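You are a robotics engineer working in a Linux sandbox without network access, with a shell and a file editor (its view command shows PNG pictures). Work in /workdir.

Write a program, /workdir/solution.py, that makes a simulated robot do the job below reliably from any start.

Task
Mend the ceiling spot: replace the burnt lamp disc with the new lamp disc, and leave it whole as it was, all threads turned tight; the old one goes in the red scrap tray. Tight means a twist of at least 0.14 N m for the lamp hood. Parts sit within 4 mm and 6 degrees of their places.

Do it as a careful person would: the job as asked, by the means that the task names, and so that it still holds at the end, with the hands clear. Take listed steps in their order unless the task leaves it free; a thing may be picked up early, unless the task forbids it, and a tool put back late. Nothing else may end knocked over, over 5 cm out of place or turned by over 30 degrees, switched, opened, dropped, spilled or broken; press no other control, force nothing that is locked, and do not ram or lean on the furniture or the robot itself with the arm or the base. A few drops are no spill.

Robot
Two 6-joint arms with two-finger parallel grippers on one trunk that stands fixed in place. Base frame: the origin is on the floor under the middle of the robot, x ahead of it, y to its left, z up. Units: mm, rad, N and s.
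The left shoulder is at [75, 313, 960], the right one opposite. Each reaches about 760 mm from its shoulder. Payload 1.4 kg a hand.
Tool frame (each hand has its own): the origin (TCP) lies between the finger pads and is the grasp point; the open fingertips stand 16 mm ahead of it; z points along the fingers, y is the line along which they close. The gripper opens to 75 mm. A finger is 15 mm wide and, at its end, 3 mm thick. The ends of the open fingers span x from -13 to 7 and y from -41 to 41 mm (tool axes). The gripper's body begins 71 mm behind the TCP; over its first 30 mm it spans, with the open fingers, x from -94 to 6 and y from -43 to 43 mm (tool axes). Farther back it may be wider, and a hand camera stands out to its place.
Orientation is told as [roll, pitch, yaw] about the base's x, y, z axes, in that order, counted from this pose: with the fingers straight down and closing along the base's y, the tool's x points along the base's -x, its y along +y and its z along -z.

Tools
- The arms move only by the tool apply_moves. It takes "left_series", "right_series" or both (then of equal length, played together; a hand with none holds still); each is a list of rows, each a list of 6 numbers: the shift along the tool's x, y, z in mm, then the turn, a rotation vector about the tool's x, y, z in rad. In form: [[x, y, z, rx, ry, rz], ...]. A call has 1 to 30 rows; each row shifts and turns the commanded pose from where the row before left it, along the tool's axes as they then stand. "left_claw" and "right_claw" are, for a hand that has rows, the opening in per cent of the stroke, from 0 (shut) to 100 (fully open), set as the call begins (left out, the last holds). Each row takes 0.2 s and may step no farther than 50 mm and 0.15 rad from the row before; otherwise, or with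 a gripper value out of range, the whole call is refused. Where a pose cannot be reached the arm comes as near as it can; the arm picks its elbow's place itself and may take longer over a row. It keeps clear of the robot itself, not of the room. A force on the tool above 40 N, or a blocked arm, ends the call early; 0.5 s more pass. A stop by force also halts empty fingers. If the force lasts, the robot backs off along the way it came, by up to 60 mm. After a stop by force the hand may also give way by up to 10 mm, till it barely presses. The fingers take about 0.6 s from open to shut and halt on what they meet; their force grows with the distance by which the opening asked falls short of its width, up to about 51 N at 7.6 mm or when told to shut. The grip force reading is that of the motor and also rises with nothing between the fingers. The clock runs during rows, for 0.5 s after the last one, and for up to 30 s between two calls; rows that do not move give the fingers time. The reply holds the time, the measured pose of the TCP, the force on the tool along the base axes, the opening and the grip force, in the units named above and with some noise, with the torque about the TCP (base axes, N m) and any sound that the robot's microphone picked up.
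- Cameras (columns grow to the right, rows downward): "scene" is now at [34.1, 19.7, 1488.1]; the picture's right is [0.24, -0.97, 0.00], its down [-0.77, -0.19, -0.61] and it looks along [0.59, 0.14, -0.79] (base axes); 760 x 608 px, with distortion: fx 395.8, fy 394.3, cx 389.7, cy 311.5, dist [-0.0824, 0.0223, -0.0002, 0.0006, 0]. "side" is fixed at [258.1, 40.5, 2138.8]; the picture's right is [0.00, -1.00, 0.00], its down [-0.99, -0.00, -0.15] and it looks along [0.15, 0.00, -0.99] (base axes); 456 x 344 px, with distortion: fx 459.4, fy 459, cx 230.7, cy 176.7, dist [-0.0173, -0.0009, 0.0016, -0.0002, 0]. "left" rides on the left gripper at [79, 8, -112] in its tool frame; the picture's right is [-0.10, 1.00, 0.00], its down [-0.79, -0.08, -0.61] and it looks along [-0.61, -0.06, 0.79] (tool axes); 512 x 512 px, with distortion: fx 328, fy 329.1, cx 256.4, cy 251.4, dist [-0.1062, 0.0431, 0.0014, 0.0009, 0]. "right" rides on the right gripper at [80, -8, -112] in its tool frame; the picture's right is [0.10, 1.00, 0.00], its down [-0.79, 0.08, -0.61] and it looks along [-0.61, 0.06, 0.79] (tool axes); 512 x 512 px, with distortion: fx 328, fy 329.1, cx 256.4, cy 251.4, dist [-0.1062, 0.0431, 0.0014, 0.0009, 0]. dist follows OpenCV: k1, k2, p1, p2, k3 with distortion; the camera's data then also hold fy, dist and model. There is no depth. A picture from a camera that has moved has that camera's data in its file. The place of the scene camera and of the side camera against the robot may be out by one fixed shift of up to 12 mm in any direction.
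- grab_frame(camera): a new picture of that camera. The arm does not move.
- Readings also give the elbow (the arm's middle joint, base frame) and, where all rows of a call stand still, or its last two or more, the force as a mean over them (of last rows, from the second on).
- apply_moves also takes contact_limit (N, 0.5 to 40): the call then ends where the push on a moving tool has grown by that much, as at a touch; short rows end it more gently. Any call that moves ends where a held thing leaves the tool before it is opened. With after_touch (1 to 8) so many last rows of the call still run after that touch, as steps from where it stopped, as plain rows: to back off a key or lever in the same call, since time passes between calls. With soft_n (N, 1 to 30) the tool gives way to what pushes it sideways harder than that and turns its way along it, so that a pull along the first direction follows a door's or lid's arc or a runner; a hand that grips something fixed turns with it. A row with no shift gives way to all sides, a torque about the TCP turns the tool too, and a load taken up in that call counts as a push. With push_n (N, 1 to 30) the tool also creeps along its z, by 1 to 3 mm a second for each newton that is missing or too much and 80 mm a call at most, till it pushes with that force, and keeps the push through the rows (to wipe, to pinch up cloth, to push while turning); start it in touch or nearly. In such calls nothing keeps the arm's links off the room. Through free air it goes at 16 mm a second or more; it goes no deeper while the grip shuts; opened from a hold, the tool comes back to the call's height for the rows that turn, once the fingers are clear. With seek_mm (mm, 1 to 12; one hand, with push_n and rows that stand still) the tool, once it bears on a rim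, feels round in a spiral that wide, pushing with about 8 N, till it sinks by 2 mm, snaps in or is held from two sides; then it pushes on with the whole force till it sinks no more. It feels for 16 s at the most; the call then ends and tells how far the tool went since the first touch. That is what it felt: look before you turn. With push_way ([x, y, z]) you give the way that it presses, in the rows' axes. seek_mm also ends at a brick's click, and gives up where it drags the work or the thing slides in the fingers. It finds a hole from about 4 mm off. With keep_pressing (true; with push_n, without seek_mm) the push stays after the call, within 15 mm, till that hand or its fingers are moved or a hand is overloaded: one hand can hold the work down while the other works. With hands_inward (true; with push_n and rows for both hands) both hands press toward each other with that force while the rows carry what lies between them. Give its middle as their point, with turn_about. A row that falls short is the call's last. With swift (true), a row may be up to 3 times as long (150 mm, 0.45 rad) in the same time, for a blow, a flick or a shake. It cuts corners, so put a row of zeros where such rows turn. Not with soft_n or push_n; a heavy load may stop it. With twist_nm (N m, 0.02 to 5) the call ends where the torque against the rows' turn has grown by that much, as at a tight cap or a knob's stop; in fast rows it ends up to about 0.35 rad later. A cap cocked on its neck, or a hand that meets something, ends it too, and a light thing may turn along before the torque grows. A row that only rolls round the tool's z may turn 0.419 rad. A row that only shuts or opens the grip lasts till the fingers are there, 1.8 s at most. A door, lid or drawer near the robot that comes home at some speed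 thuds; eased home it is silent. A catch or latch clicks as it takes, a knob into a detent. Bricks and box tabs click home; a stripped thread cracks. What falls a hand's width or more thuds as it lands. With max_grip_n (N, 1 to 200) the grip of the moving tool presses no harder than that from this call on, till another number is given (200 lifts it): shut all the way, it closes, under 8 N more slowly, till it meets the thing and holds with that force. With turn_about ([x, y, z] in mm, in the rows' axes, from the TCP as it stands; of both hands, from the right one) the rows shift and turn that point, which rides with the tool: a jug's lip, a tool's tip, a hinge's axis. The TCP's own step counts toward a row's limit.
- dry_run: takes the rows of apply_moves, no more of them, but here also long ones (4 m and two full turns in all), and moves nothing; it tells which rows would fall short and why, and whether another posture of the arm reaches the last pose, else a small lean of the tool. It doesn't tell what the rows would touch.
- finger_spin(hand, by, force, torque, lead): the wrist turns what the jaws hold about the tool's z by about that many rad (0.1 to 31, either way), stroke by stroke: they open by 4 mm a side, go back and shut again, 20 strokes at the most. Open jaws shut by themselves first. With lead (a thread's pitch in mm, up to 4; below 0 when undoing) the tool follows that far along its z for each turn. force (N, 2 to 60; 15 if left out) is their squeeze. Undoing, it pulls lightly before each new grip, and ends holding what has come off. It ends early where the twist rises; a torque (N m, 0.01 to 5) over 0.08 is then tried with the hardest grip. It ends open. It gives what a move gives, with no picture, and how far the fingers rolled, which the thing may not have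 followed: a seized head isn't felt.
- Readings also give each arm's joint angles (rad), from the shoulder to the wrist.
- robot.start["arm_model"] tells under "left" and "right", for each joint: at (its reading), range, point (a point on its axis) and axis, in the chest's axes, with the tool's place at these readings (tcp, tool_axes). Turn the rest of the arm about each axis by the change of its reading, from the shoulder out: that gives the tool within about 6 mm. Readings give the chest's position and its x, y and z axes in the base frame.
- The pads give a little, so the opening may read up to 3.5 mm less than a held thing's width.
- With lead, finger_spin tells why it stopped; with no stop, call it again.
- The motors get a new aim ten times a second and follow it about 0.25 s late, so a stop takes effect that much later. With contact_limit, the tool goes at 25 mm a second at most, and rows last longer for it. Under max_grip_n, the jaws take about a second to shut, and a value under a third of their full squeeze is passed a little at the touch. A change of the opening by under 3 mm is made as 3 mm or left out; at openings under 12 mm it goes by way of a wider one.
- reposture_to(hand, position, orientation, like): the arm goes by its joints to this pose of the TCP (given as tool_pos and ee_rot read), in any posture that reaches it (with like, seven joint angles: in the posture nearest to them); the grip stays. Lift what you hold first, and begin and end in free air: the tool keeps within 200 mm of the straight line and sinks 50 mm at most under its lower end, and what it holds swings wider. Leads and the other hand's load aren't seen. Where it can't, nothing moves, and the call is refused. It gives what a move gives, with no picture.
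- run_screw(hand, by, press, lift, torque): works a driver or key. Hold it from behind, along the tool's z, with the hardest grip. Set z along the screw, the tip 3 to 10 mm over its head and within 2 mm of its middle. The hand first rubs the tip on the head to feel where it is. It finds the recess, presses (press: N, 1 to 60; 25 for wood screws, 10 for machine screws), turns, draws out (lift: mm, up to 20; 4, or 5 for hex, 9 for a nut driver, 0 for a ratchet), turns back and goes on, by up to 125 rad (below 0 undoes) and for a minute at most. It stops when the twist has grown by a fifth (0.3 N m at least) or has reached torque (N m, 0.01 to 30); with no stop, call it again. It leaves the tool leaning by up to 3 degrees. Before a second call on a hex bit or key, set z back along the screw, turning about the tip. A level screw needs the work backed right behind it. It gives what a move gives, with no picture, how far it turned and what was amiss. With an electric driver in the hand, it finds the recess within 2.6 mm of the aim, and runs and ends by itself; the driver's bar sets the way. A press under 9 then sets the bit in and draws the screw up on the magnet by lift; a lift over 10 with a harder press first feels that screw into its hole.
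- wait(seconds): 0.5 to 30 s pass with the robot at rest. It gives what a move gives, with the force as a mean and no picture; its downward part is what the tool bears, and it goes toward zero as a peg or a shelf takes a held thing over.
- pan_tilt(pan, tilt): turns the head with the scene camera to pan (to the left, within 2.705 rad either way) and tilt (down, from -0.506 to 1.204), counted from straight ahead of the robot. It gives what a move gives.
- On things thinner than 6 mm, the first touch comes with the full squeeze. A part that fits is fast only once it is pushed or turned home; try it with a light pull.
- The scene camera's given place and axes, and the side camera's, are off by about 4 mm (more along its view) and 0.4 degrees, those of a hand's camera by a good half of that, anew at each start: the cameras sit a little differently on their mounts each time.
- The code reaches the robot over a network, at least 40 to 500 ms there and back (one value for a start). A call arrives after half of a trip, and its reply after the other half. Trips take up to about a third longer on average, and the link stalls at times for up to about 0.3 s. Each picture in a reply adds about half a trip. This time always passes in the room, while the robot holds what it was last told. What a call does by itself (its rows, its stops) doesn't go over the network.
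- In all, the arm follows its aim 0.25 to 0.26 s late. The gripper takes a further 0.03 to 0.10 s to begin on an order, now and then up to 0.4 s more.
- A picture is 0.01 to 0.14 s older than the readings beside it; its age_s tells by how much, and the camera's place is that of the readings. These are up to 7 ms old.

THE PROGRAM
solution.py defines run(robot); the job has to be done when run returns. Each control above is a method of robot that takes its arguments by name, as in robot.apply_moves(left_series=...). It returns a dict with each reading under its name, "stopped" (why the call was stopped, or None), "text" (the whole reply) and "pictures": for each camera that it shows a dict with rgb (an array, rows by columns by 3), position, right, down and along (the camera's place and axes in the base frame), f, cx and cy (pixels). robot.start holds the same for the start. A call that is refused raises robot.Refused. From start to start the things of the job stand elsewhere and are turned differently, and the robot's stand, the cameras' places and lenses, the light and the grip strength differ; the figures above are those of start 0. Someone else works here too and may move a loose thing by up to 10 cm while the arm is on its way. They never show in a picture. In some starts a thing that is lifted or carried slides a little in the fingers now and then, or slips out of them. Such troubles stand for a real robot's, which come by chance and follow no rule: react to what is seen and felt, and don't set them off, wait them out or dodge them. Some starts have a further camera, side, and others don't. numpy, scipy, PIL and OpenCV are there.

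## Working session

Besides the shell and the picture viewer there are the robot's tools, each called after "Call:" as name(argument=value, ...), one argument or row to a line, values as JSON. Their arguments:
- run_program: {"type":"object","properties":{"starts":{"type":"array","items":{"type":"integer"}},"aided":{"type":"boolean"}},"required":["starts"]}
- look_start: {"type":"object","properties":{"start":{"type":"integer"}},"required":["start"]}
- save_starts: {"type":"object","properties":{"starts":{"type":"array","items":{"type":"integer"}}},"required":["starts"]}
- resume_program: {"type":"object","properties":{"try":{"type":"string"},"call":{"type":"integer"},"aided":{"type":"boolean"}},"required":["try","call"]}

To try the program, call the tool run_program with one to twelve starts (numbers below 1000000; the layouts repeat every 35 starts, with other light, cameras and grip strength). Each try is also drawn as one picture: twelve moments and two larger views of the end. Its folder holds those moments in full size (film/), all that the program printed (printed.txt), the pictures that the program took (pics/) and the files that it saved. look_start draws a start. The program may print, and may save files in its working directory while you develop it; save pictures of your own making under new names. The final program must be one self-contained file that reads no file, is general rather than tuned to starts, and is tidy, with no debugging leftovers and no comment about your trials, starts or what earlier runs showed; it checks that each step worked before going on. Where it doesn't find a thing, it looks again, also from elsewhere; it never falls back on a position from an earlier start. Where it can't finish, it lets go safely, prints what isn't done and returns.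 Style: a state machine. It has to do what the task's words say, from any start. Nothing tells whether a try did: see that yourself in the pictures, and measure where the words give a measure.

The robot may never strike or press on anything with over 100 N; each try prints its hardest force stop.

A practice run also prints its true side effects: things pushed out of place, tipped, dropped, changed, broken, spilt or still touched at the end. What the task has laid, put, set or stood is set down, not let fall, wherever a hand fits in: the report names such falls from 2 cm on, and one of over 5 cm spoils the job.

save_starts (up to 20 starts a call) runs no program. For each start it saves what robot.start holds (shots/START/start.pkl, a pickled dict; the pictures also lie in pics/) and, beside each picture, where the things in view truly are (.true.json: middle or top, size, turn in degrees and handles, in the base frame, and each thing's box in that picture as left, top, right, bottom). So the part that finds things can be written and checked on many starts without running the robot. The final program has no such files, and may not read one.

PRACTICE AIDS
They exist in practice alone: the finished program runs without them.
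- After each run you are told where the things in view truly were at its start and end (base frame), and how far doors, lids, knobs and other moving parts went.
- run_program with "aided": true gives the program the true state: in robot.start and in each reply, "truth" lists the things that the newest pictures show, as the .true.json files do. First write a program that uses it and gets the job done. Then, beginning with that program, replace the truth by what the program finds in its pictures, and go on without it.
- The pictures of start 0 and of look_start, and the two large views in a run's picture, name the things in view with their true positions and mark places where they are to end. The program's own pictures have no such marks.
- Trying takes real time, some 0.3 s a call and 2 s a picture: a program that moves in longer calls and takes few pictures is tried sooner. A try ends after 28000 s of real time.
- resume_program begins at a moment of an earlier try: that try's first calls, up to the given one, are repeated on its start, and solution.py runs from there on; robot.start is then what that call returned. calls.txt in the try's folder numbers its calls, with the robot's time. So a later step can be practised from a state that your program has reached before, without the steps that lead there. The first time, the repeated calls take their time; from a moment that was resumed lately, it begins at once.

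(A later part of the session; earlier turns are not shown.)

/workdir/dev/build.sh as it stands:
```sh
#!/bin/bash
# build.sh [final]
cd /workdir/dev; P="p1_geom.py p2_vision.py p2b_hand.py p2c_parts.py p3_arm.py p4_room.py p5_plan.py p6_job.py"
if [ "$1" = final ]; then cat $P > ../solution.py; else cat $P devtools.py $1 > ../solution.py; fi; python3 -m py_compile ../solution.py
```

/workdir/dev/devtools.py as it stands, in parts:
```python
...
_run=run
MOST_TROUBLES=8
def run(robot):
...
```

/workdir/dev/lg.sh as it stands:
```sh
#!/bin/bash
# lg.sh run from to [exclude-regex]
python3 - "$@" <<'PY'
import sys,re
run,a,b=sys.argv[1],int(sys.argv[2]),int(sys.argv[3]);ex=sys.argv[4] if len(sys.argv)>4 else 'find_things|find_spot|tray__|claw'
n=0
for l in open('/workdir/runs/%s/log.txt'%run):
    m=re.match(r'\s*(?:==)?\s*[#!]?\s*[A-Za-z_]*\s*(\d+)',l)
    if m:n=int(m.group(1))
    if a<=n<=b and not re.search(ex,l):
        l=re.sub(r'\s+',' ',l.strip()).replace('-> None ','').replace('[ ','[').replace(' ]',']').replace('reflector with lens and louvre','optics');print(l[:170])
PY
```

Call:
run_program(
  starts=[45,46,47,48,49,50,51,52,53,54,55,56],
)

```text
start 45: the program ran to its end; ended at 593 s after 310 calls; force stops 0; side effects: none; picture: runs/039_start45/film.png
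truly, at the start (base frame, mm): spot lamp base middle [528.0, 109.0, 769.0], turned 5.0 degrees; new lamp disc middle [261.0, 69.0, 749.0], turned -93.0 degrees; frosted lens middle [528.0, 109.0, 830.0], turned 5.0 degrees; louvre middle [528.0, 109.0, 841.0], turned 5.0 degrees; lamp hood middle [528.0, 109.0, 817.0], turned 5.0 degrees; red scrap tray top [509.0, -113.0, 744.0], turned -45.0 degrees; leaflet middle [540.0, 368.0, 873.0], turned -49.0 degrees; scrap tray middle [509.0, -113.0, 751.0], turned -45.0 degrees; riser pipe middle [74.0, 506.0, 770.0], turned -45.0 degrees
truly, at the end (base frame, mm): spot lamp base middle [528.0, 112.0, 769.0], turned 10.0 degrees; new lamp disc middle [529.0, 112.0, 801.0], turned -48.0 degrees; frosted lens middle [530.0, 111.0, 830.0], turned 9.0 degrees; louvre middle [530.0, 111.0, 841.0], turned 7.0 degrees; lamp hood middle [528.0, 112.0, 817.0], turned 114.0 degrees; burnt lamp disc middle [511.0, -109.0, 753.0], turned 26.0 degrees; red scrap tray top [509.0, -113.0, 744.0], turned -45.0 degrees; riser pipe middle [74.0, 506.0, 770.0], turned -45.0 degrees; press top middle [127.0, 566.0, 750.0], turned -45.0 degrees; leaflet middle [540.0, 368.0, 873.0], turned -49.0 degrees; scrap tray middle [509.0, -113.0, 751.0], turned -45.0 degrees; pump body middle [-49.0, 586.0, 769.0], turned -45.0 degrees; leaflet middle [147.0, 784.0, 873.0], turned -45.0 degrees
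Done: the new disc is in, the hood is tight and the burnt disc lies in the tray.

start 46: the program ran to its end; ended at 1741 s after 833 calls; force stops 0; side effects: none; picture: runs/039_start46/film.png
truly, at the start (base frame, mm): spot lamp base middle [316.0, 99.0, 769.0], turned -51.0 degrees; new lamp disc middle [209.0, 197.0, 749.0], turned 82.0 degrees; frosted lens middle [316.0, 99.0, 830.0], turned -51.0 degrees; louvre middle [316.0, 99.0, 841.0], turned -51.0 degrees; lamp hood middle [316.0, 99.0, 817.0], turned -51.0 degrees; red scrap tray top [509.0, -113.0, 744.0], turned -45.0 degrees; leaflet middle [479.0, 312.0, 873.0], turned -33.0 degrees; scrap tray middle [509.0, -113.0, 751.0], turned -45.0 degrees
truly, at the end (base frame, mm): spot lamp base middle [316.0, 99.0, 769.0], turned -47.0 degrees; new lamp disc middle [208.0, 197.0, 749.0], turned 81.0 degrees; reflector middle [317.0, 225.0, 752.0], turned -25.0 degrees; frosted lens middle [318.0, 225.0, 766.0], turned -26.0 degrees; louvre middle [317.0, 225.0, 777.0], turned -30.0 degrees; lamp hood middle [364.0, -23.0, 776.0], turned 50.0 degrees; burnt lamp disc middle [514.0, -114.0, 753.0], turned -68.0 degrees; red scrap tray top [509.0, -113.0, 744.0], turned -45.0 degrees; leaflet middle [479.0, 312.0, 873.0], turned -33.0 degrees; scrap tray middle [509.0, -113.0, 751.0], turned -45.0 degrees
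Trouble in put_on: the new disc is not where it was
Trouble in put_on: the new disc is not where it was
Trouble in search: the left arm was stopped: out of reach
Trouble in search: not found: new disc
Trouble in search: not found: new disc
Trouble in search: the left arm was stopped: out of reach
Trouble in search: not found: new disc
Trouble in search: not found: new disc
Trouble in search: not found: new disc
Trouble in search: not found: new disc
Trouble in search: not found: new disc
Trouble in search: not found: new disc
Trouble in search: not found: new disc
Trouble in search: not found: new disc
Trouble in search: not found: new disc
Trouble in search: not found: new disc
Not done: the new disc is not in place; the reflector is not in place; the lens is not in place; the louvre is not in place; the hood is not in place; the hood is not tightened

start 47: the program ran to its end; ended at 649 s after 336 calls; force stops 0; side effects: none; picture: runs/039_start47/film.png
truly, at the start (base frame, mm): spot lamp base middle [383.0, 211.0, 769.0], turned -45.0 degrees; new lamp disc middle [492.0, 43.0, 749.0], turned -80.0 degrees; louvre middle [383.0, 211.0, 841.0], turned -45.0 degrees; lamp hood middle [383.0, 211.0, 817.0], turned -45.0 degrees; red scrap tray top [580.0, -42.0, 744.0], turned -45.0 degrees; leaflet middle [546.0, 377.0, 873.0], turned -28.0 degrees; spout middle [134.0, 485.0, 754.0], turned -5.0 degrees; scrap tray middle [580.0, -42.0, 751.0], turned -45.0 degrees; riser pipe middle [145.0, 576.0, 770.0], turned -45.0 degrees; press top middle [198.0, 636.0, 750.0], turned -45.0 degrees; vent cap middle [49.0, 530.0, 748.0], turned -45.0 degrees
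truly, at the end (base frame, mm): spot lamp base middle [382.0, 210.0, 769.0], turned -46.0 degrees; new lamp disc middle [383.0, 210.0, 801.0], turned -47.0 degrees; louvre middle [381.0, 211.0, 841.0], turned 0.0 degrees; lamp hood middle [382.0, 210.0, 817.0], turned 108.0 degrees; burnt lamp disc middle [582.0, -40.0, 753.0], turned -86.0 degrees; red scrap tray top [580.0, -42.0, 744.0], turned -45.0 degrees; spout middle [134.0, 485.0, 754.0], turned -5.0 degrees; riser pipe middle [145.0, 576.0, 770.0], turned -45.0 degrees; leaflet middle [546.0, 377.0, 873.0], turned -28.0 degrees; press top middle [198.0, 636.0, 750.0], turned -45.0 degrees; vent cap middle [49.0, 530.0, 748.0], turned -45.0 degrees; pump body middle [22.0, 657.0, 769.0], turned -45.0 degrees
Trouble in take_off: the spot is not where it was
Done: the new disc is in, the hood is tight and the burnt disc lies in the tray.

start 48: the program ran to its end; ended at 578 s after 325 calls; force stops 0; side effects: none; picture: runs/039_start48/film.png
truly, at the start (base frame, mm): spot lamp base middle [458.0, 105.0, 769.0], turned -69.0 degrees; new lamp disc middle [300.0, 73.0, 749.0], turned -55.0 degrees; frosted lens middle [458.0, 105.0, 830.0], turned -69.0 degrees; louvre middle [458.0, 105.0, 841.0], turned -69.0 degrees; lamp hood middle [458.0, 105.0, 817.0], turned -69.0 degrees; red scrap tray top [545.0, -148.0, 744.0], turned -45.0 degrees; leaflet middle [639.0, 229.0, 873.0], turned -51.0 degrees; scrap tray middle [545.0, -148.0, 751.0], turned -45.0 degrees
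truly, at the end (base frame, mm): spot lamp base middle [461.0, 104.0, 769.0], turned -69.0 degrees; new lamp disc middle [461.0, 104.0, 801.0], turned -29.0 degrees; frosted lens middle [460.0, 104.0, 830.0], turned -66.0 degrees; louvre middle [460.0, 104.0, 841.0], turned -66.0 degrees; lamp hood middle [461.0, 104.0, 817.0], turned 41.0 degrees; burnt lamp disc middle [544.0, -149.0, 753.0], turned -84.0 degrees; red scrap tray top [545.0, -148.0, 744.0], turned -45.0 degrees; press top middle [162.0, 530.0, 750.0], turned -45.0 degrees; pump body middle [-13.0, 550.0, 769.0], turned -45.0 degrees; scrap tray middle [545.0, -148.0, 751.0], turned -45.0 degrees; leaflet middle [183.0, 749.0, 873.0], turned -45.0 degrees; leaflet middle [639.0, 229.0, 873.0], turned -51.0 degrees
Done: the new disc is in, the hood is tight and the burnt disc lies in the tray.

start 49: the program ran to its end; ended at 584 s after 307 calls; force stops 0; side effects: none; picture: runs/039_start49/film.png
truly, at the start (base frame, mm): spot lamp base middle [435.0, 218.0, 769.0], turned -48.0 degrees; new lamp disc middle [593.0, 129.0, 749.0], turned 93.0 degrees; frosted lens middle [435.0, 218.0, 830.0], turned -48.0 degrees; louvre middle [435.0, 218.0, 841.0], turned -48.0 degrees; lamp hood middle [435.0, 218.0, 817.0], turned -48.0 degrees; red scrap tray top [615.0, -7.0, 744.0], turned -45.0 degrees; spout middle [170.0, 521.0, 754.0], turned -5.0 degrees; leaflet middle [657.0, 397.0, 873.0], turned -52.0 degrees; scrap tray middle [615.0, -7.0, 751.0], turned -45.0 degrees; vent cap middle [85.0, 566.0, 748.0], turned -45.0 degrees
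truly, at the end (base frame, mm): spot lamp base middle [438.0, 218.0, 769.0], turned -50.0 degrees; new lamp disc middle [439.0, 217.0, 801.0], turned 94.0 degrees; frosted lens middle [440.0, 218.0, 830.0], turned -51.0 degrees; louvre middle [439.0, 217.0, 841.0], turned -43.0 degrees; lamp hood middle [438.0, 218.0, 817.0], turned 63.0 degrees; burnt lamp disc middle [619.0, -4.0, 753.0], turned -28.0 degrees; red scrap tray top [615.0, -7.0, 744.0], turned -45.0 degrees; spout middle [170.0, 521.0, 754.0], turned -5.0 degrees; riser pipe middle [180.0, 612.0, 770.0], turned -45.0 degrees; press top middle [233.0, 672.0, 750.0], turned -45.0 degrees
Done: the new disc is in, the hood is tight and the burnt disc lies in the tray.

start 50: the program ran to its end; ended at 669 s after 328 calls; force stops 0; side effects: none; picture: runs/039_start50/film.png
truly, at the start (base frame, mm): spot lamp base middle [488.0, 80.0, 769.0], turned -87.0 degrees; new lamp disc middle [290.0, 84.0, 749.0], turned 77.0 degrees; frosted lens middle [488.0, 80.0, 830.0], turned -87.0 degrees; louvre middle [488.0, 80.0, 841.0], turned -87.0 degrees; lamp hood middle [488.0, 80.0, 817.0], turned -87.0 degrees; red scrap tray top [545.0, -78.0, 744.0], turned -45.0 degrees; scrap tray middle [545.0, -78.0, 751.0], turned -45.0 degrees; leaflet middle [569.0, 291.0, 873.0], turned -49.0 degrees
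truly, at the end (base frame, mm): spot lamp base middle [495.0, 80.0, 769.0], turned -90.0 degrees; new lamp disc middle [495.0, 79.0, 801.0], turned 100.0 degrees; frosted lens middle [497.0, 80.0, 830.0], turned -90.0 degrees; louvre middle [497.0, 81.0, 841.0], turned -92.0 degrees; lamp hood middle [495.0, 80.0, 817.0], turned 29.0 degrees; burnt lamp disc middle [546.0, -80.0, 753.0], turned -91.0 degrees; red scrap tray top [545.0, -78.0, 744.0], turned -45.0 degrees; riser pipe middle [109.0, 541.0, 770.0], turned -45.0 degrees; press top middle [162.0, 601.0, 750.0], turned -45.0 degrees; vent cap middle [14.0, 495.0, 748.0], turned -45.0 degrees; leaflet middle [569.0, 291.0, 873.0], turned -49.0 degrees; pump body middle [-13.0, 621.0, 769.0], turned -45.0 degrees; scrap tray middle [545.0, -78.0, 751.0], turned -45.0 degrees
Done: the new disc is in, the hood is tight and the burnt disc lies in the tray.

start 51: the program ran to its end; ended at 582 s after 316 calls; force stops 0; side effects: none; picture: runs/039_start51/film.png
truly, at the start (base frame, mm): spot lamp base middle [413.0, 135.0, 769.0], turned -56.0 degrees; new lamp disc middle [289.0, 371.0, 749.0], turned 110.0 degrees; louvre middle [413.0, 135.0, 841.0], turned -56.0 degrees; lamp hood middle [413.0, 135.0, 817.0], turned -56.0 degrees; red scrap tray top [509.0, -42.0, 744.0], turned -45.0 degrees; leaflet middle [500.0, 451.0, 873.0], turned -34.0 degrees; scrap tray middle [509.0, -42.0, 751.0], turned -45.0 degrees
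truly, at the end (base frame, mm): spot lamp base middle [415.0, 136.0, 769.0], turned -62.0 degrees; new lamp disc middle [416.0, 136.0, 801.0], turned 22.0 degrees; louvre middle [416.0, 135.0, 841.0], turned -63.0 degrees; lamp hood middle [415.0, 136.0, 817.0], turned 45.0 degrees; burnt lamp disc middle [512.0, -41.0, 753.0], turned -43.0 degrees; red scrap tray top [510.0, -43.0, 744.0], turned -45.0 degrees; leaflet middle [500.0, 451.0, 873.0], turned -34.0 degrees; press top middle [127.0, 636.0, 750.0], turned -45.0 degrees; vent cap middle [-21.0, 530.0, 748.0], turned -45.0 degrees; scrap tray middle [510.0, -43.0, 751.0], turned -45.0 degrees
Done: the new disc is in, the hood is tight and the burnt disc lies in the tray.

start 52: the program ran to its end; ended at 749 s after 421 calls; force stops 0; side effects: none; picture: runs/039_start52/film.png
truly, at the start (base frame, mm): spot lamp base middle [503.0, 101.0, 769.0], turned -102.0 degrees; new lamp disc middle [476.0, -21.0, 749.0], turned -98.0 degrees; frosted lens middle [503.0, 101.0, 830.0], turned -102.0 degrees; louvre middle [503.0, 101.0, 841.0], turned -102.0 degrees; lamp hood middle [503.0, 101.0, 817.0], turned -102.0 degrees; red scrap tray top [614.0, -119.0, 744.0], turned 47.0 degrees; scrap tray middle [614.0, -119.0, 751.0], turned 47.0 degrees; spout middle [588.0, 348.0, 754.0], turned -50.0 degrees
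truly, at the end (base frame, mm): spot lamp base middle [504.0, 101.0, 769.0], turned -103.0 degrees; new lamp disc middle [504.0, 101.0, 801.0], turned -83.0 degrees; frosted lens middle [504.0, 101.0, 830.0], turned -84.0 degrees; louvre middle [504.0, 101.0, 841.0], turned -87.0 degrees; lamp hood middle [504.0, 101.0, 817.0], turned 32.0 degrees; burnt lamp disc middle [616.0, -115.0, 753.0], turned -147.0 degrees; red scrap tray top [614.0, -119.0, 744.0], turned 47.0 degrees; vent cap middle [560.0, 440.0, 748.0], turned -90.0 degrees; spout middle [588.0, 348.0, 754.0], turned -50.0 degrees
Trouble in put_on: the reflector with lens with louvre does not go on
Done: the new disc is in, the hood is tight and the burnt disc lies in the tray.

start 53: the program ran to its end; ended at 618 s after 328 calls; force stops 0; side effects: none; picture: runs/039_start53/film.png
truly, at the start (base frame, mm): spot lamp base middle [545.0, 156.0, 769.0], turned -135.0 degrees; new lamp disc middle [357.0, 49.0, 749.0], turned 162.0 degrees; frosted lens middle [545.0, 156.0, 830.0], turned -135.0 degrees; louvre middle [545.0, 156.0, 841.0], turned -135.0 degrees; lamp hood middle [545.0, 156.0, 817.0], turned -135.0 degrees; red scrap tray top [380.0, -190.0, 744.0], turned -90.0 degrees; scrap tray middle [380.0, -190.0, 751.0], turned -90.0 degrees; spout middle [438.0, 498.0, 754.0], turned -50.0 degrees; riser pipe middle [510.0, 555.0, 770.0], turned -90.0 degrees; vent cap middle [410.0, 590.0, 748.0], turned -90.0 degrees
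truly, at the end (base frame, mm): spot lamp base middle [544.0, 159.0, 769.0], turned -136.0 degrees; new lamp disc middle [544.0, 159.0, 801.0], turned -177.0 degrees; frosted lens middle [545.0, 159.0, 830.0], turned -137.0 degrees; louvre middle [545.0, 159.0, 841.0], turned -137.0 degrees; lamp hood middle [544.0, 159.0, 817.0], turned -53.0 degrees; burnt lamp disc middle [386.0, -189.0, 753.0], turned 161.0 degrees; red scrap tray top [380.0, -190.0, 744.0], turned -90.0 degrees; scrap tray middle [380.0, -190.0, 751.0], turned -90.0 degrees; spout middle [438.0, 498.0, 754.0], turned -50.0 degrees; riser pipe middle [510.0, 555.0, 770.0], turned -90.0 degrees
Trouble in put_on: the hood is not where it was
Done: the new disc is in, the hood is tight and the burnt disc lies in the tray.

start 54: the program ran to its end; ended at 610 s after 346 calls; force stops 0; side effects: none; picture: runs/039_start54/film.png
truly, at the start (base frame, mm): spot lamp base middle [468.0, 33.0, 769.0], turned -49.0 degrees; new lamp disc middle [324.0, 91.0, 749.0], turned 54.0 degrees; frosted lens middle [468.0, 33.0, 830.0], turned -49.0 degrees; louvre middle [468.0, 33.0, 841.0], turned -49.0 degrees; lamp hood middle [468.0, 33.0, 817.0], turned -49.0 degrees; red scrap tray top [544.0, -148.0, 744.0], turned -45.0 degrees; press top middle [163.0, 530.0, 750.0], turned -45.0 degrees; leaflet middle [183.0, 749.0, 873.0], turned -45.0 degrees; scrap tray middle [544.0, -148.0, 751.0], turned -45.0 degrees; pump body middle [-13.0, 550.0, 769.0], turned -45.0 degrees; leaflet middle [565.0, 328.0, 873.0], turned -51.0 degrees
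truly, at the end (base frame, mm): spot lamp base middle [467.0, 36.0, 769.0], turned -49.0 degrees; new lamp disc middle [467.0, 36.0, 801.0], turned 56.0 degrees; frosted lens middle [466.0, 37.0, 830.0], turned -49.0 degrees; louvre middle [466.0, 37.0, 841.0], turned -49.0 degrees; lamp hood middle [467.0, 36.0, 817.0], turned 61.0 degrees; burnt lamp disc middle [545.0, -147.0, 753.0], turned -57.0 degrees; red scrap tray top [544.0, -148.0, 744.0], turned -45.0 degrees; press top middle [163.0, 530.0, 750.0], turned -45.0 degrees; leaflet middle [565.0, 328.0, 873.0], turned -51.0 degrees; pump body middle [-13.0, 550.0, 769.0], turned -45.0 degrees; leaflet middle [183.0, 749.0, 873.0], turned -45.0 degrees; scrap tray middle [544.0, -148.0, 751.0], turned -45.0 degrees
Done: the new disc is in, the hood is tight and the burnt disc lies in the tray.

start 55: the program ran to its end; ended at 645 s after 312 calls; force stops 0; side effects: none; picture: runs/039_start55/film.png
truly, at the start (base frame, mm): spot lamp base middle [484.0, 80.0, 769.0], turned -75.0 degrees; new lamp disc middle [322.0, 264.0, 749.0], turned -172.0 degrees; frosted lens middle [484.0, 80.0, 830.0], turned -75.0 degrees; louvre middle [484.0, 80.0, 841.0], turned -75.0 degrees; lamp hood middle [484.0, 80.0, 817.0], turned -75.0 degrees; red scrap tray top [513.0, 292.0, 744.0], turned -38.0 degrees; scrap tray middle [513.0, 292.0, 751.0], turned -38.0 degrees; leaflet middle [676.0, 451.0, 873.0], turned -46.0 degrees
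truly, at the end (base frame, mm): spot lamp base middle [488.0, 82.0, 769.0], turned -80.0 degrees; new lamp disc middle [488.0, 82.0, 801.0], turned 161.0 degrees; frosted lens middle [488.0, 82.0, 830.0], turned -82.0 degrees; louvre middle [489.0, 82.0, 841.0], turned -83.0 degrees; lamp hood middle [488.0, 82.0, 817.0], turned 24.0 degrees; burnt lamp disc middle [516.0, 292.0, 753.0], turned -25.0 degrees; red scrap tray top [513.0, 292.0, 744.0], turned -38.0 degrees; spout middle [134.0, 556.0, 754.0], turned -5.0 degrees; riser pipe middle [145.0, 647.0, 770.0], turned -45.0 degrees; scrap tray middle [513.0, 292.0, 751.0], turned -38.0 degrees; press top middle [198.0, 707.0, 750.0], turned -45.0 degrees
Done: the new disc is in, the hood is tight and the burnt disc lies in the tray.

start 56: the program ran to its end; ended at 761 s after 344 calls; force stops 0; side effects: none; picture: runs/039_start56/film.png
truly, at the start (base frame, mm): spot lamp base middle [380.0, 107.0, 769.0], turned 4.0 degrees; new lamp disc middle [265.0, 25.0, 749.0], turned 85.0 degrees; frosted lens middle [380.0, 107.0, 830.0], turned 4.0 degrees; louvre middle [380.0, 107.0, 841.0], turned 4.0 degrees; lamp hood middle [380.0, 107.0, 817.0], turned 4.0 degrees; red scrap tray top [545.0, -148.0, 744.0], turned -45.0 degrees; leaflet middle [572.0, 271.0, 873.0], turned -46.0 degrees; scrap tray middle [545.0, -148.0, 751.0], turned -45.0 degrees
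truly, at the end (base frame, mm): spot lamp base middle [383.0, 106.0, 769.0], turned 1.0 degrees; new lamp disc middle [383.0, 106.0, 801.0], turned 75.0 degrees; frosted lens middle [384.0, 105.0, 830.0], turned -1.0 degrees; louvre middle [385.0, 106.0, 841.0], turned 0.0 degrees; lamp hood middle [383.0, 106.0, 817.0], turned 115.0 degrees; burnt lamp disc middle [544.0, -150.0, 753.0], turned -17.0 degrees; red scrap tray top [545.0, -148.0, 744.0], turned -45.0 degrees; press top middle [162.0, 530.0, 750.0], turned -45.0 degrees; leaflet middle [572.0, 271.0, 873.0], turned -46.0 degrees; pump body middle [-13.0, 550.0, 769.0], turned -45.0 degrees; scrap tray middle [545.0, -148.0, 751.0], turned -45.0 degrees; leaflet middle [183.0, 749.0, 873.0], turned -45.0 degrees
Trouble in put_on: the new disc is not where it was
Done: the new disc is in, the hood is tight and the burnt disc lies in the tray.
```

```bash
cd /workdir/dev; ./build.sh; sed -i 's/^MOST_TROUBLES=8/MOST_TROUBLES=4/' ../solution.py
```

```text
(no output)
```

Call:
run_program(
  starts=[46,47,52],
  aided=true,
)

```text
start 46: the program ran to its end; ended at 649 s after 328 calls; force stops 0; side effects: none; picture: runs/040_start46/film.png
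truly, at the start (base frame, mm): spot lamp base middle [316.0, 99.0, 769.0], turned -51.0 degrees; new lamp disc middle [209.0, 197.0, 749.0], turned 82.0 degrees; frosted lens middle [316.0, 99.0, 830.0], turned -51.0 degrees; louvre middle [316.0, 99.0, 841.0], turned -51.0 degrees; lamp hood middle [316.0, 99.0, 817.0], turned -51.0 degrees; red scrap tray top [509.0, -113.0, 744.0], turned -45.0 degrees; leaflet middle [479.0, 312.0, 873.0], turned -33.0 degrees; scrap tray middle [509.0, -113.0, 751.0], turned -45.0 degrees
truly, at the end (base frame, mm): spot lamp base middle [317.0, 96.0, 769.0], turned -49.0 degrees; new lamp disc middle [317.0, 96.0, 801.0], turned 63.0 degrees; reflector middle [318.0, 95.0, 816.0], turned -71.0 degrees; frosted lens middle [317.0, 95.0, 830.0], turned -72.0 degrees; louvre middle [230.0, 268.0, 748.0], turned -13.0 degrees; lamp hood middle [329.0, -22.0, 776.0], turned 51.0 degrees; burnt lamp disc middle [511.0, -113.0, 753.0], turned -72.0 degrees; red scrap tray top [509.0, -113.0, 744.0], turned -45.0 degrees; leaflet middle [479.0, 312.0, 873.0], turned -33.0 degrees; press top middle [127.0, 566.0, 750.0], turned -45.0 degrees; scrap tray middle [509.0, -113.0, 751.0], turned -45.0 degrees; pump body middle [-49.0, 586.0, 769.0], turned -45.0 degrees; leaflet middle [147.0, 784.0, 873.0], turned -45.0 degrees
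#194 Trouble in put_on: the reflector with lens with louvre is not where it was
#270 Trouble in search: the left arm was stopped: out of reach
#315 Trouble in put_on: the louvre is not where it was
#328 Trouble in search: the left arm was stopped: out of reach
#328 Not done: the louvre is not in place; the hood is not in place; the hood is not tightened
#328 end clock 649 pics 117 cpu 74

start 47: the program ran to its end; ended at 632 s after 339 calls; force stops 0; side effects: none; picture: runs/040_start47/film.png
truly, at the start (base frame, mm): spot lamp base middle [383.0, 211.0, 769.0], turned -45.0 degrees; new lamp disc middle [492.0, 43.0, 749.0], turned -80.0 degrees; louvre middle [383.0, 211.0, 841.0], turned -45.0 degrees; lamp hood middle [383.0, 211.0, 817.0], turned -45.0 degrees; red scrap tray top [580.0, -42.0, 744.0], turned -45.0 degrees; leaflet middle [546.0, 377.0, 873.0], turned -28.0 degrees; spout middle [134.0, 485.0, 754.0], turned -5.0 degrees; scrap tray middle [580.0, -42.0, 751.0], turned -45.0 degrees; riser pipe middle [145.0, 576.0, 770.0], turned -45.0 degrees; press top middle [198.0, 636.0, 750.0], turned -45.0 degrees; vent cap middle [49.0, 530.0, 748.0], turned -45.0 degrees
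truly, at the end (base frame, mm): spot lamp base middle [382.0, 212.0, 769.0], turned -49.0 degrees; new lamp disc middle [382.0, 212.0, 801.0], turned -71.0 degrees; louvre middle [382.0, 212.0, 841.0], turned -22.0 degrees; lamp hood middle [382.0, 212.0, 817.0], turned 49.0 degrees; burnt lamp disc middle [581.0, -41.0, 753.0], turned -64.0 degrees; red scrap tray top [580.0, -42.0, 744.0], turned -45.0 degrees; spout middle [134.0, 485.0, 754.0], turned -5.0 degrees; riser pipe middle [145.0, 576.0, 770.0], turned -45.0 degrees; leaflet middle [546.0, 377.0, 873.0], turned -28.0 degrees; press top middle [198.0, 636.0, 750.0], turned -45.0 degrees; vent cap middle [49.0, 530.0, 748.0], turned -45.0 degrees; pump body middle [22.0, 657.0, 769.0], turned -45.0 degrees
#165 Trouble in put_on: the new disc is not where it was
#339 Done: the new disc is in, the hood is tight and the burnt disc lies in the tray.
#339 end clock 632 pics 109 cpu 48

start 52: the program ran to its end; ended at 607 s after 325 calls; force stops 0; side effects: none; picture: runs/040_start52/film.png
truly, at the start (base frame, mm): spot lamp base middle [503.0, 101.0, 769.0], turned -102.0 degrees; new lamp disc middle [476.0, -21.0, 749.0], turned -98.0 degrees; frosted lens middle [503.0, 101.0, 830.0], turned -102.0 degrees; louvre middle [503.0, 101.0, 841.0], turned -102.0 degrees; lamp hood middle [503.0, 101.0, 817.0], turned -102.0 degrees; red scrap tray top [614.0, -119.0, 744.0], turned 47.0 degrees; scrap tray middle [614.0, -119.0, 751.0], turned 47.0 degrees; spout middle [588.0, 348.0, 754.0], turned -50.0 degrees
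truly, at the end (base frame, mm): spot lamp base middle [503.0, 102.0, 769.0], turned -101.0 degrees; new lamp disc middle [503.0, 102.0, 801.0], turned -87.0 degrees; frosted lens middle [503.0, 102.0, 830.0], turned -104.0 degrees; louvre middle [503.0, 102.0, 841.0], turned -106.0 degrees; lamp hood middle [503.0, 102.0, 817.0], turned 8.0 degrees; burnt lamp disc middle [614.0, -115.0, 753.0], turned -146.0 degrees; red scrap tray top [614.0, -119.0, 744.0], turned 47.0 degrees; vent cap middle [560.0, 440.0, 748.0], turned -90.0 degrees; spout middle [588.0, 348.0, 754.0], turned -50.0 degrees
#325 Done: the new disc is in, the hood is tight and the burnt disc lies in the tray.
#325 end clock 607 pics 105 cpu 26
```

```bash
cd /workdir/dev; ls ../runs/039_start46/ | head; sed -n 135,185p ../runs/039_start46/calls.txt | cut -c1-90 | grep -v apply_moves; ls ../runs/039_start46/pics | grep png | sed -n 1,200p | tr '\n' ' ' | cut -c1-1500
```

```text
calls.txt
film
film.png
pics
printed.txt
solution.py
136 298.5 s grab_frame
138 301.7 s grab_frame
140 304.6 s grab_frame
142 308.1 s grab_frame
144 311.4 s grab_frame
146 315.2 s grab_frame
148 317.9 s grab_frame
150 320.0 s grab_frame
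152 322.0 s grab_frame
154 323.9 s grab_frame
157 331.6 s grab_frame
162 339.2 s grab_frame
164 344.2 s pan_tilt
165 344.4 s grab_frame
167 350.7 s grab_frame
169 353.2 s grab_frame
171 355.3 s grab_frame
176 367.6 s pan_tilt
177 367.9 s grab_frame
179 373.7 s grab_frame
181 386.4 s pan_tilt
182 386.7 s grab_frame
184 392.2 s grab_frame
000_left.png 000_right.png 000_scene.png 000_side.png 005_scene.png 008_left.png 010_left.png 013_left.png 015_left.png 018_left.png 020_left.png 023_left.png 025_left.png 028_left.png 031_scene.png 034_left.png 036_left.png 038_left.png 041_left.png 052_left.png 060_left.png 068_left.png 076_left.png 084_left.png 092_left.png 099_left.png 110_scene.png 112_left.png 114_left.png 116_left.png 119_left.png 121_left.png 124_left.png 132_scene.png 134_left.png 136_left.png 138_left.png 141_left.png 143_left.png 146_left.png 154_scene.png 156_right.png 158_right.png 161_right.png 163_right.png 165_right.png 167_right.png 169_right.png 172_right.png 174_right.png 176_right.png 178_right.png 180_right.png 182_right.png 184_right.png 188_right.png 193_right.png 197_scene.png 199_left.png 201_left.png 203_left.png 210_scene.png 212_left.png 215_scene.png 217_left.png 219_left.png 221_left.png 223_left.png 230_scene.png 232_scene.png 234_left.png 237_scene.png 239_scene.png 241_scene.png 243_left.png 250_scene.png 252_scene.png 254_scene.png 256_left.png 259_scene.png 261_scene.png 263_scene.png 265_left.png 267_left.png 269_left.png 271_left.png 273_left.png 276_left.png 278_left.png 280_left.png 282_left.png 284_left.png 287_right.png 290_right.png 292_right.png 294_right.png 296_right.png 302_scene.png 304_scene.png 306_scene.png 308_left.png 311_scene.png 313_scene.png 315_scene.png 317_left.png 319_left.png 321_left.png 323_left.png 325_left.png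 327_left.png 330_left.png 332_left.
```

```bash
cd /workdir/dev; ./lg.sh 040_start46 186 330 'claw|tray__|place_part|measure|find_|glide|see_hold|see_base' | head -70
```

```text
T 186 new disc 316 96 801 y63 t0
slip_on 186 (left (0 0)) -> True foot [-0.66 0.28 53.6] F[1.4 -0.4 5.]
T 189 new disc 316 96 801 y64 t0
== survey 189 t=371
== put_on 192 t=377
carry 192 (refle+lens+louvr table[331. 218. 741.] base[327. 97. 805.]) -> (0.00 left 0.26 -0.29 0.26 -0.65 base[327. 97. 805.])
find 194 see_part r22 B[336.5 218.3 743.4] ax[0. -0.] q0.36 e-10 d [5.2 0.3 2.6]
#194 Trouble in put_on: the reflector with lens with louvre is not where it was
== recover 194 t=382
== put_aside 197 t=388
== survey 197 t=388
== inspect 200 t=392
== survey 202 t=398
== search 205 t=408
small_things 205 () -> ([112. 628. 740.82] [148. 580. 740.82] [240. 632. 740.82] [344. 224. 740.82] [340. 652. 740.82] [876. 144. 740.82])
search 207 ( [344. 224. 740.82] 170 ) -> B[342. 214.3 740.] ax[0. -0.] q0.49 e14
search 207 ( [344. 224. 740.82] 170 ) -> B[326.7 218.1 740.4] ax[-0.1 -0.1] q0.67 e48
search 207 ( [344. 224. 740.82] 170 ) -> B[326.6 218. 740.4] ax[-0.1 -0.1] q0.50 e21
search 207 ( [344. 224. 740.82] 170 ) -> B[363. 199. 740.] ax[0.1 -0.] q0.50 e13
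search 207 ( [344. 224. 740.82] 170 ) -> B[346.3 212.8 743.7] ax[0. -0.] q0.41 e1
search 207 ( [344. 224. 740.82] 170 ) -> B[368.3 201.1 739.7] ax[-0. -0.] q0.45 e6
search 209 ( [400. 210. 740.82] 170 ) -> B[491. 223. 742.2] ax[-0. -0.] q0.30 e-11
search 211 ( [250. 210. 740.82] 170 ) -> B[386.9 230.9 740.5] ax[0. -0.] q0.47 e4
== put_on 212 t=427
carry 212 (refle+lens table[327. 218. 741.] base[327. 97. 805.]) -> (0.11 left 0.26 0.10 0.26 -0.65 base[327. 97. 805.])
find 214 see_part r22 B[327. 218.5 741.9] ax[-0.1 -0.2] q0.57 e38 d [0.3 0.4 1.1]
find 216 see_part r8 B[327.2 215.8 739.7] ax[0.1 -0.1] q0.56 e41 d [0.3 -2.6 -1.1]
find 218 see_part r8 B[327.6 215.8 739.5] ax[0.2 0.] q0.53 e36 d [0.4 0. -1.4]
T 220 reflector 317 214 752 y-28 t0 | frosted lens 317 215 767 y-29 t1 | louvre 320 216 783 y52 t15
find 220 see_part r5 B[326.9 216.8 740.4] ax[0.1 -0.2] q0.57 e39 d [-0.8 1. -0.4]
T 223 reflector 318 96 852 y-71 t0 | frosted lens 318 96 867 y-72 t1 | louvre 321 95 882 y10 t15
T 225 reflector 326 100 841 y-70 t1 | frosted lens 326 100 856 y-71 t1 | louvre 329 98 871 y10 t14
T 227 reflector 323 97 832 y-71 t1 | frosted lens 323 97 846 y-72 t1 | louvre 326 96 862 y9 t14
T 229 reflector 322 95 824 y-72 t1 | frosted lens 322 96 839 y-73 t1 | louvre 325 94 855 y9 t14
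T 231 reflector 318 94 822 y-73 t1 | frosted lens 318 94 836 y-74 t1 | louvre 321 93 852 y8 t14
T 233 new disc 317 96 802 y63 t1 | reflector 318 95 816 y-72 t1 | frosted lens 318 95 831 y-73 t1 | louvre 321 94 847 y8 t14
slip_on 235 (left (0 0)) -> False foot [-0.64 1.01 68.61] F[-0.6 1.2 9.5]
T 238 new disc 317 96 801 y63 t0 | reflector 324 98 840 y-71 t2 | frosted lens 324 98 855 y-72 t2 | louvre 327 96 871 y9 t14
T 240 reflector 321 97 832 y-71 t1 | frosted lens 321 97 846 y-72 t2 | louvre 324 96 862 y9 t14
T 242 reflector 318 95 826 y-72 t1 | frosted lens 318 95 840 y-73 t1 | louvre 321 94 856 y9 t14
T 244 new disc 317 96 801 y63 t1 | reflector 318 95 816 y-72 t1 | frosted lens 318 96 831 y-73 t1 | louvre 321 94 847 y9 t14
slip_on 244 (left (0 0)) -> True foot [-0.65 0.58 66.49] F[-1.3 1.1 4.]
T 247 new disc 317 96 801 y63 t0 | reflector 318 96 816 y-71 t0 | frosted lens 318 95 830 y-72 t0 | louvre 321 95 845 y9 t14
== survey 247 t=480
search 250 ( [430. 60. 740.82] 430 ) -> B[289.7 349.2 740.9] ax[0. 0.] q0.37 e-2
search 252 ( [430. 60. 740.82] 430 ) -> B[848. 135.6 741.] ax[0. 0.] q0.43 e2
search 254 ( [430. 60. 740.82] 430 ) -> B[289.6 347.3 740.7] ax[0. -0.] q0.33 e-4
== search 254 t=492
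small_things 254 () -> ([108. -528. 740.82] [112. 624. 740.82] [148. 580. 740.82] [240. 632. 740.82] [340. 652. 740.82] [876. 144. 740.82])
search 256 ( [386.95 230.88 740.82] 170 ) -> B[454.4 248. 740.1] ax[-0. 0.] q0.23 e-20
search 258 ( [400. 360. 740.82] 170 ) -> B[453.1 380.7 741.] ax[0. -0.] q0.30 e-9
search 260 ( [250. 210. 740.82] 170 ) -> B[261.3 226.1 741.1] ax[0. -0.] q0.20 e-25
search 262 ( [550. 210. 740.82] 170 ) -> B[577.4 117.6 740.6] ax[0. 0.] q0.15 e-19
search 264 ( [400. 60. 740.82] 170 ) -> B[408.2 36.9 740.2] ax[0. 0.] q0.33 e-5
search 266 ( [250. 360. 740.82] 170 ) -> B[339.7 314.4 740.6] ax[-0. -0.] q0.22 e-21
search 268 ( [250. 60. 740.82] 170 ) -> B[183.6 117.8 740.7] ax[0. 0.] q0.35 e-7
! 269 apply_moves ["left hand out of reach, approached as far as the arm can: row 1 (row 1: the arm would meet the robot's body; short by 4.0 mm and 0.0 rad)"]
#270 Trouble in search: the left arm was stopped: out of reach
== recover 270 t=528
== put_aside 273 t=532
== survey 273 t=532
== inspect 276 t=538
== survey 278 t=543
== take_off 281 t=554
carry 281 (louvr base[329. 98. 834.] None) -> (0.49 left 0.26 -0.44 0.26 -0.85 table[292. 216. 741.])
find 283 see_part r22 B[334.8 97.7 840.2] ax[-23.4 4.9] q0.72 e59 d [-0.2 0.8 0.6]
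find 285 see_part r8 B[333.2 96.5 840.] ax[-25. 4.] q0.70 e61 d [-1.6 -1.2 -0.2]
find 287 see_part r8 B[333.6 96.2 839.6] ax[-24.8 4.1] q0.67 e58 d [0.4 -0.3 -0.4]
find 290 see_part r8 B[333.6 96. 839.8] ax[-24. 4.2] q0.64 e51 d [0. -0.2 0.1]
find 293 see_part r8 B[333.7 96.5 839.4] ax[-23.5 4.8] q0.64 e52 d [0. 0.4 -0.4]
```

```bash
cd /workdir/dev; ls; wc -l p*.py; cat build.sh; ls /workdir | head -80
```

```text
a1.py
a2.py
a3.py
a4.py
build.sh
devtools.py
e1.py
e10.py
e11.py
e12.py
e13.py
e14.py
e15.py
e16.py
e17.py
e2.py
e3.py
e4.py
e5.py
e6.py
e7.py
e8.py
e9.py
ed.py
fits.pkl
lg.sh
lib0.py
mont.py
off.sh
old
p1_geom.py
p2_vision.py
p2b_hand.py
p2c_parts.py
p3_arm.py
p4_room.py
p5_plan.py
p6_job.py
rs.sh
t1.py
t2.py
t20.py
t21.py
t22.py
t23.py
t24.py
t25.py
t26.py
t27.py
t28.py
t29.py
t3.py
t30.py
t31.py
t32.py
t33.py
t34.py
t35.py
t36.py
t37.py
t38.py
t39.py
t4.py
t40.py
t41.py
t42.py
t43.py
t44.py
t5.py
t6.py
t7.py
t8.py
vis0.py
vt.py
x_probe.py
x_resume.py
x_single.py
  114 p1_geom.py
  315 p2_vision.py
   52 p2b_hand.py
   71 p2c_parts.py
  283 p3_arm.py
  123 p4_room.py
  211 p5_plan.py
  739 p6_job.py
 1908 total
#!/bin/bash
# build.sh [final]
cd /workdir/dev; P="p1_geom.py p2_vision.py p2b_hand.py p2c_parts.py p3_arm.py p4_room.py p5_plan.py p6_job.py"
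if [ "$1" = final ]; then cat $P > ../solution.py; else cat $P devtools.py $1 > ../solution.py; fi; python3 -m py_compile ../solution.py
__pycache__
dev
kin_probe.py
pics
runs
shots
solution.py
start0
summ.py
summ.txt
summ2.py
```

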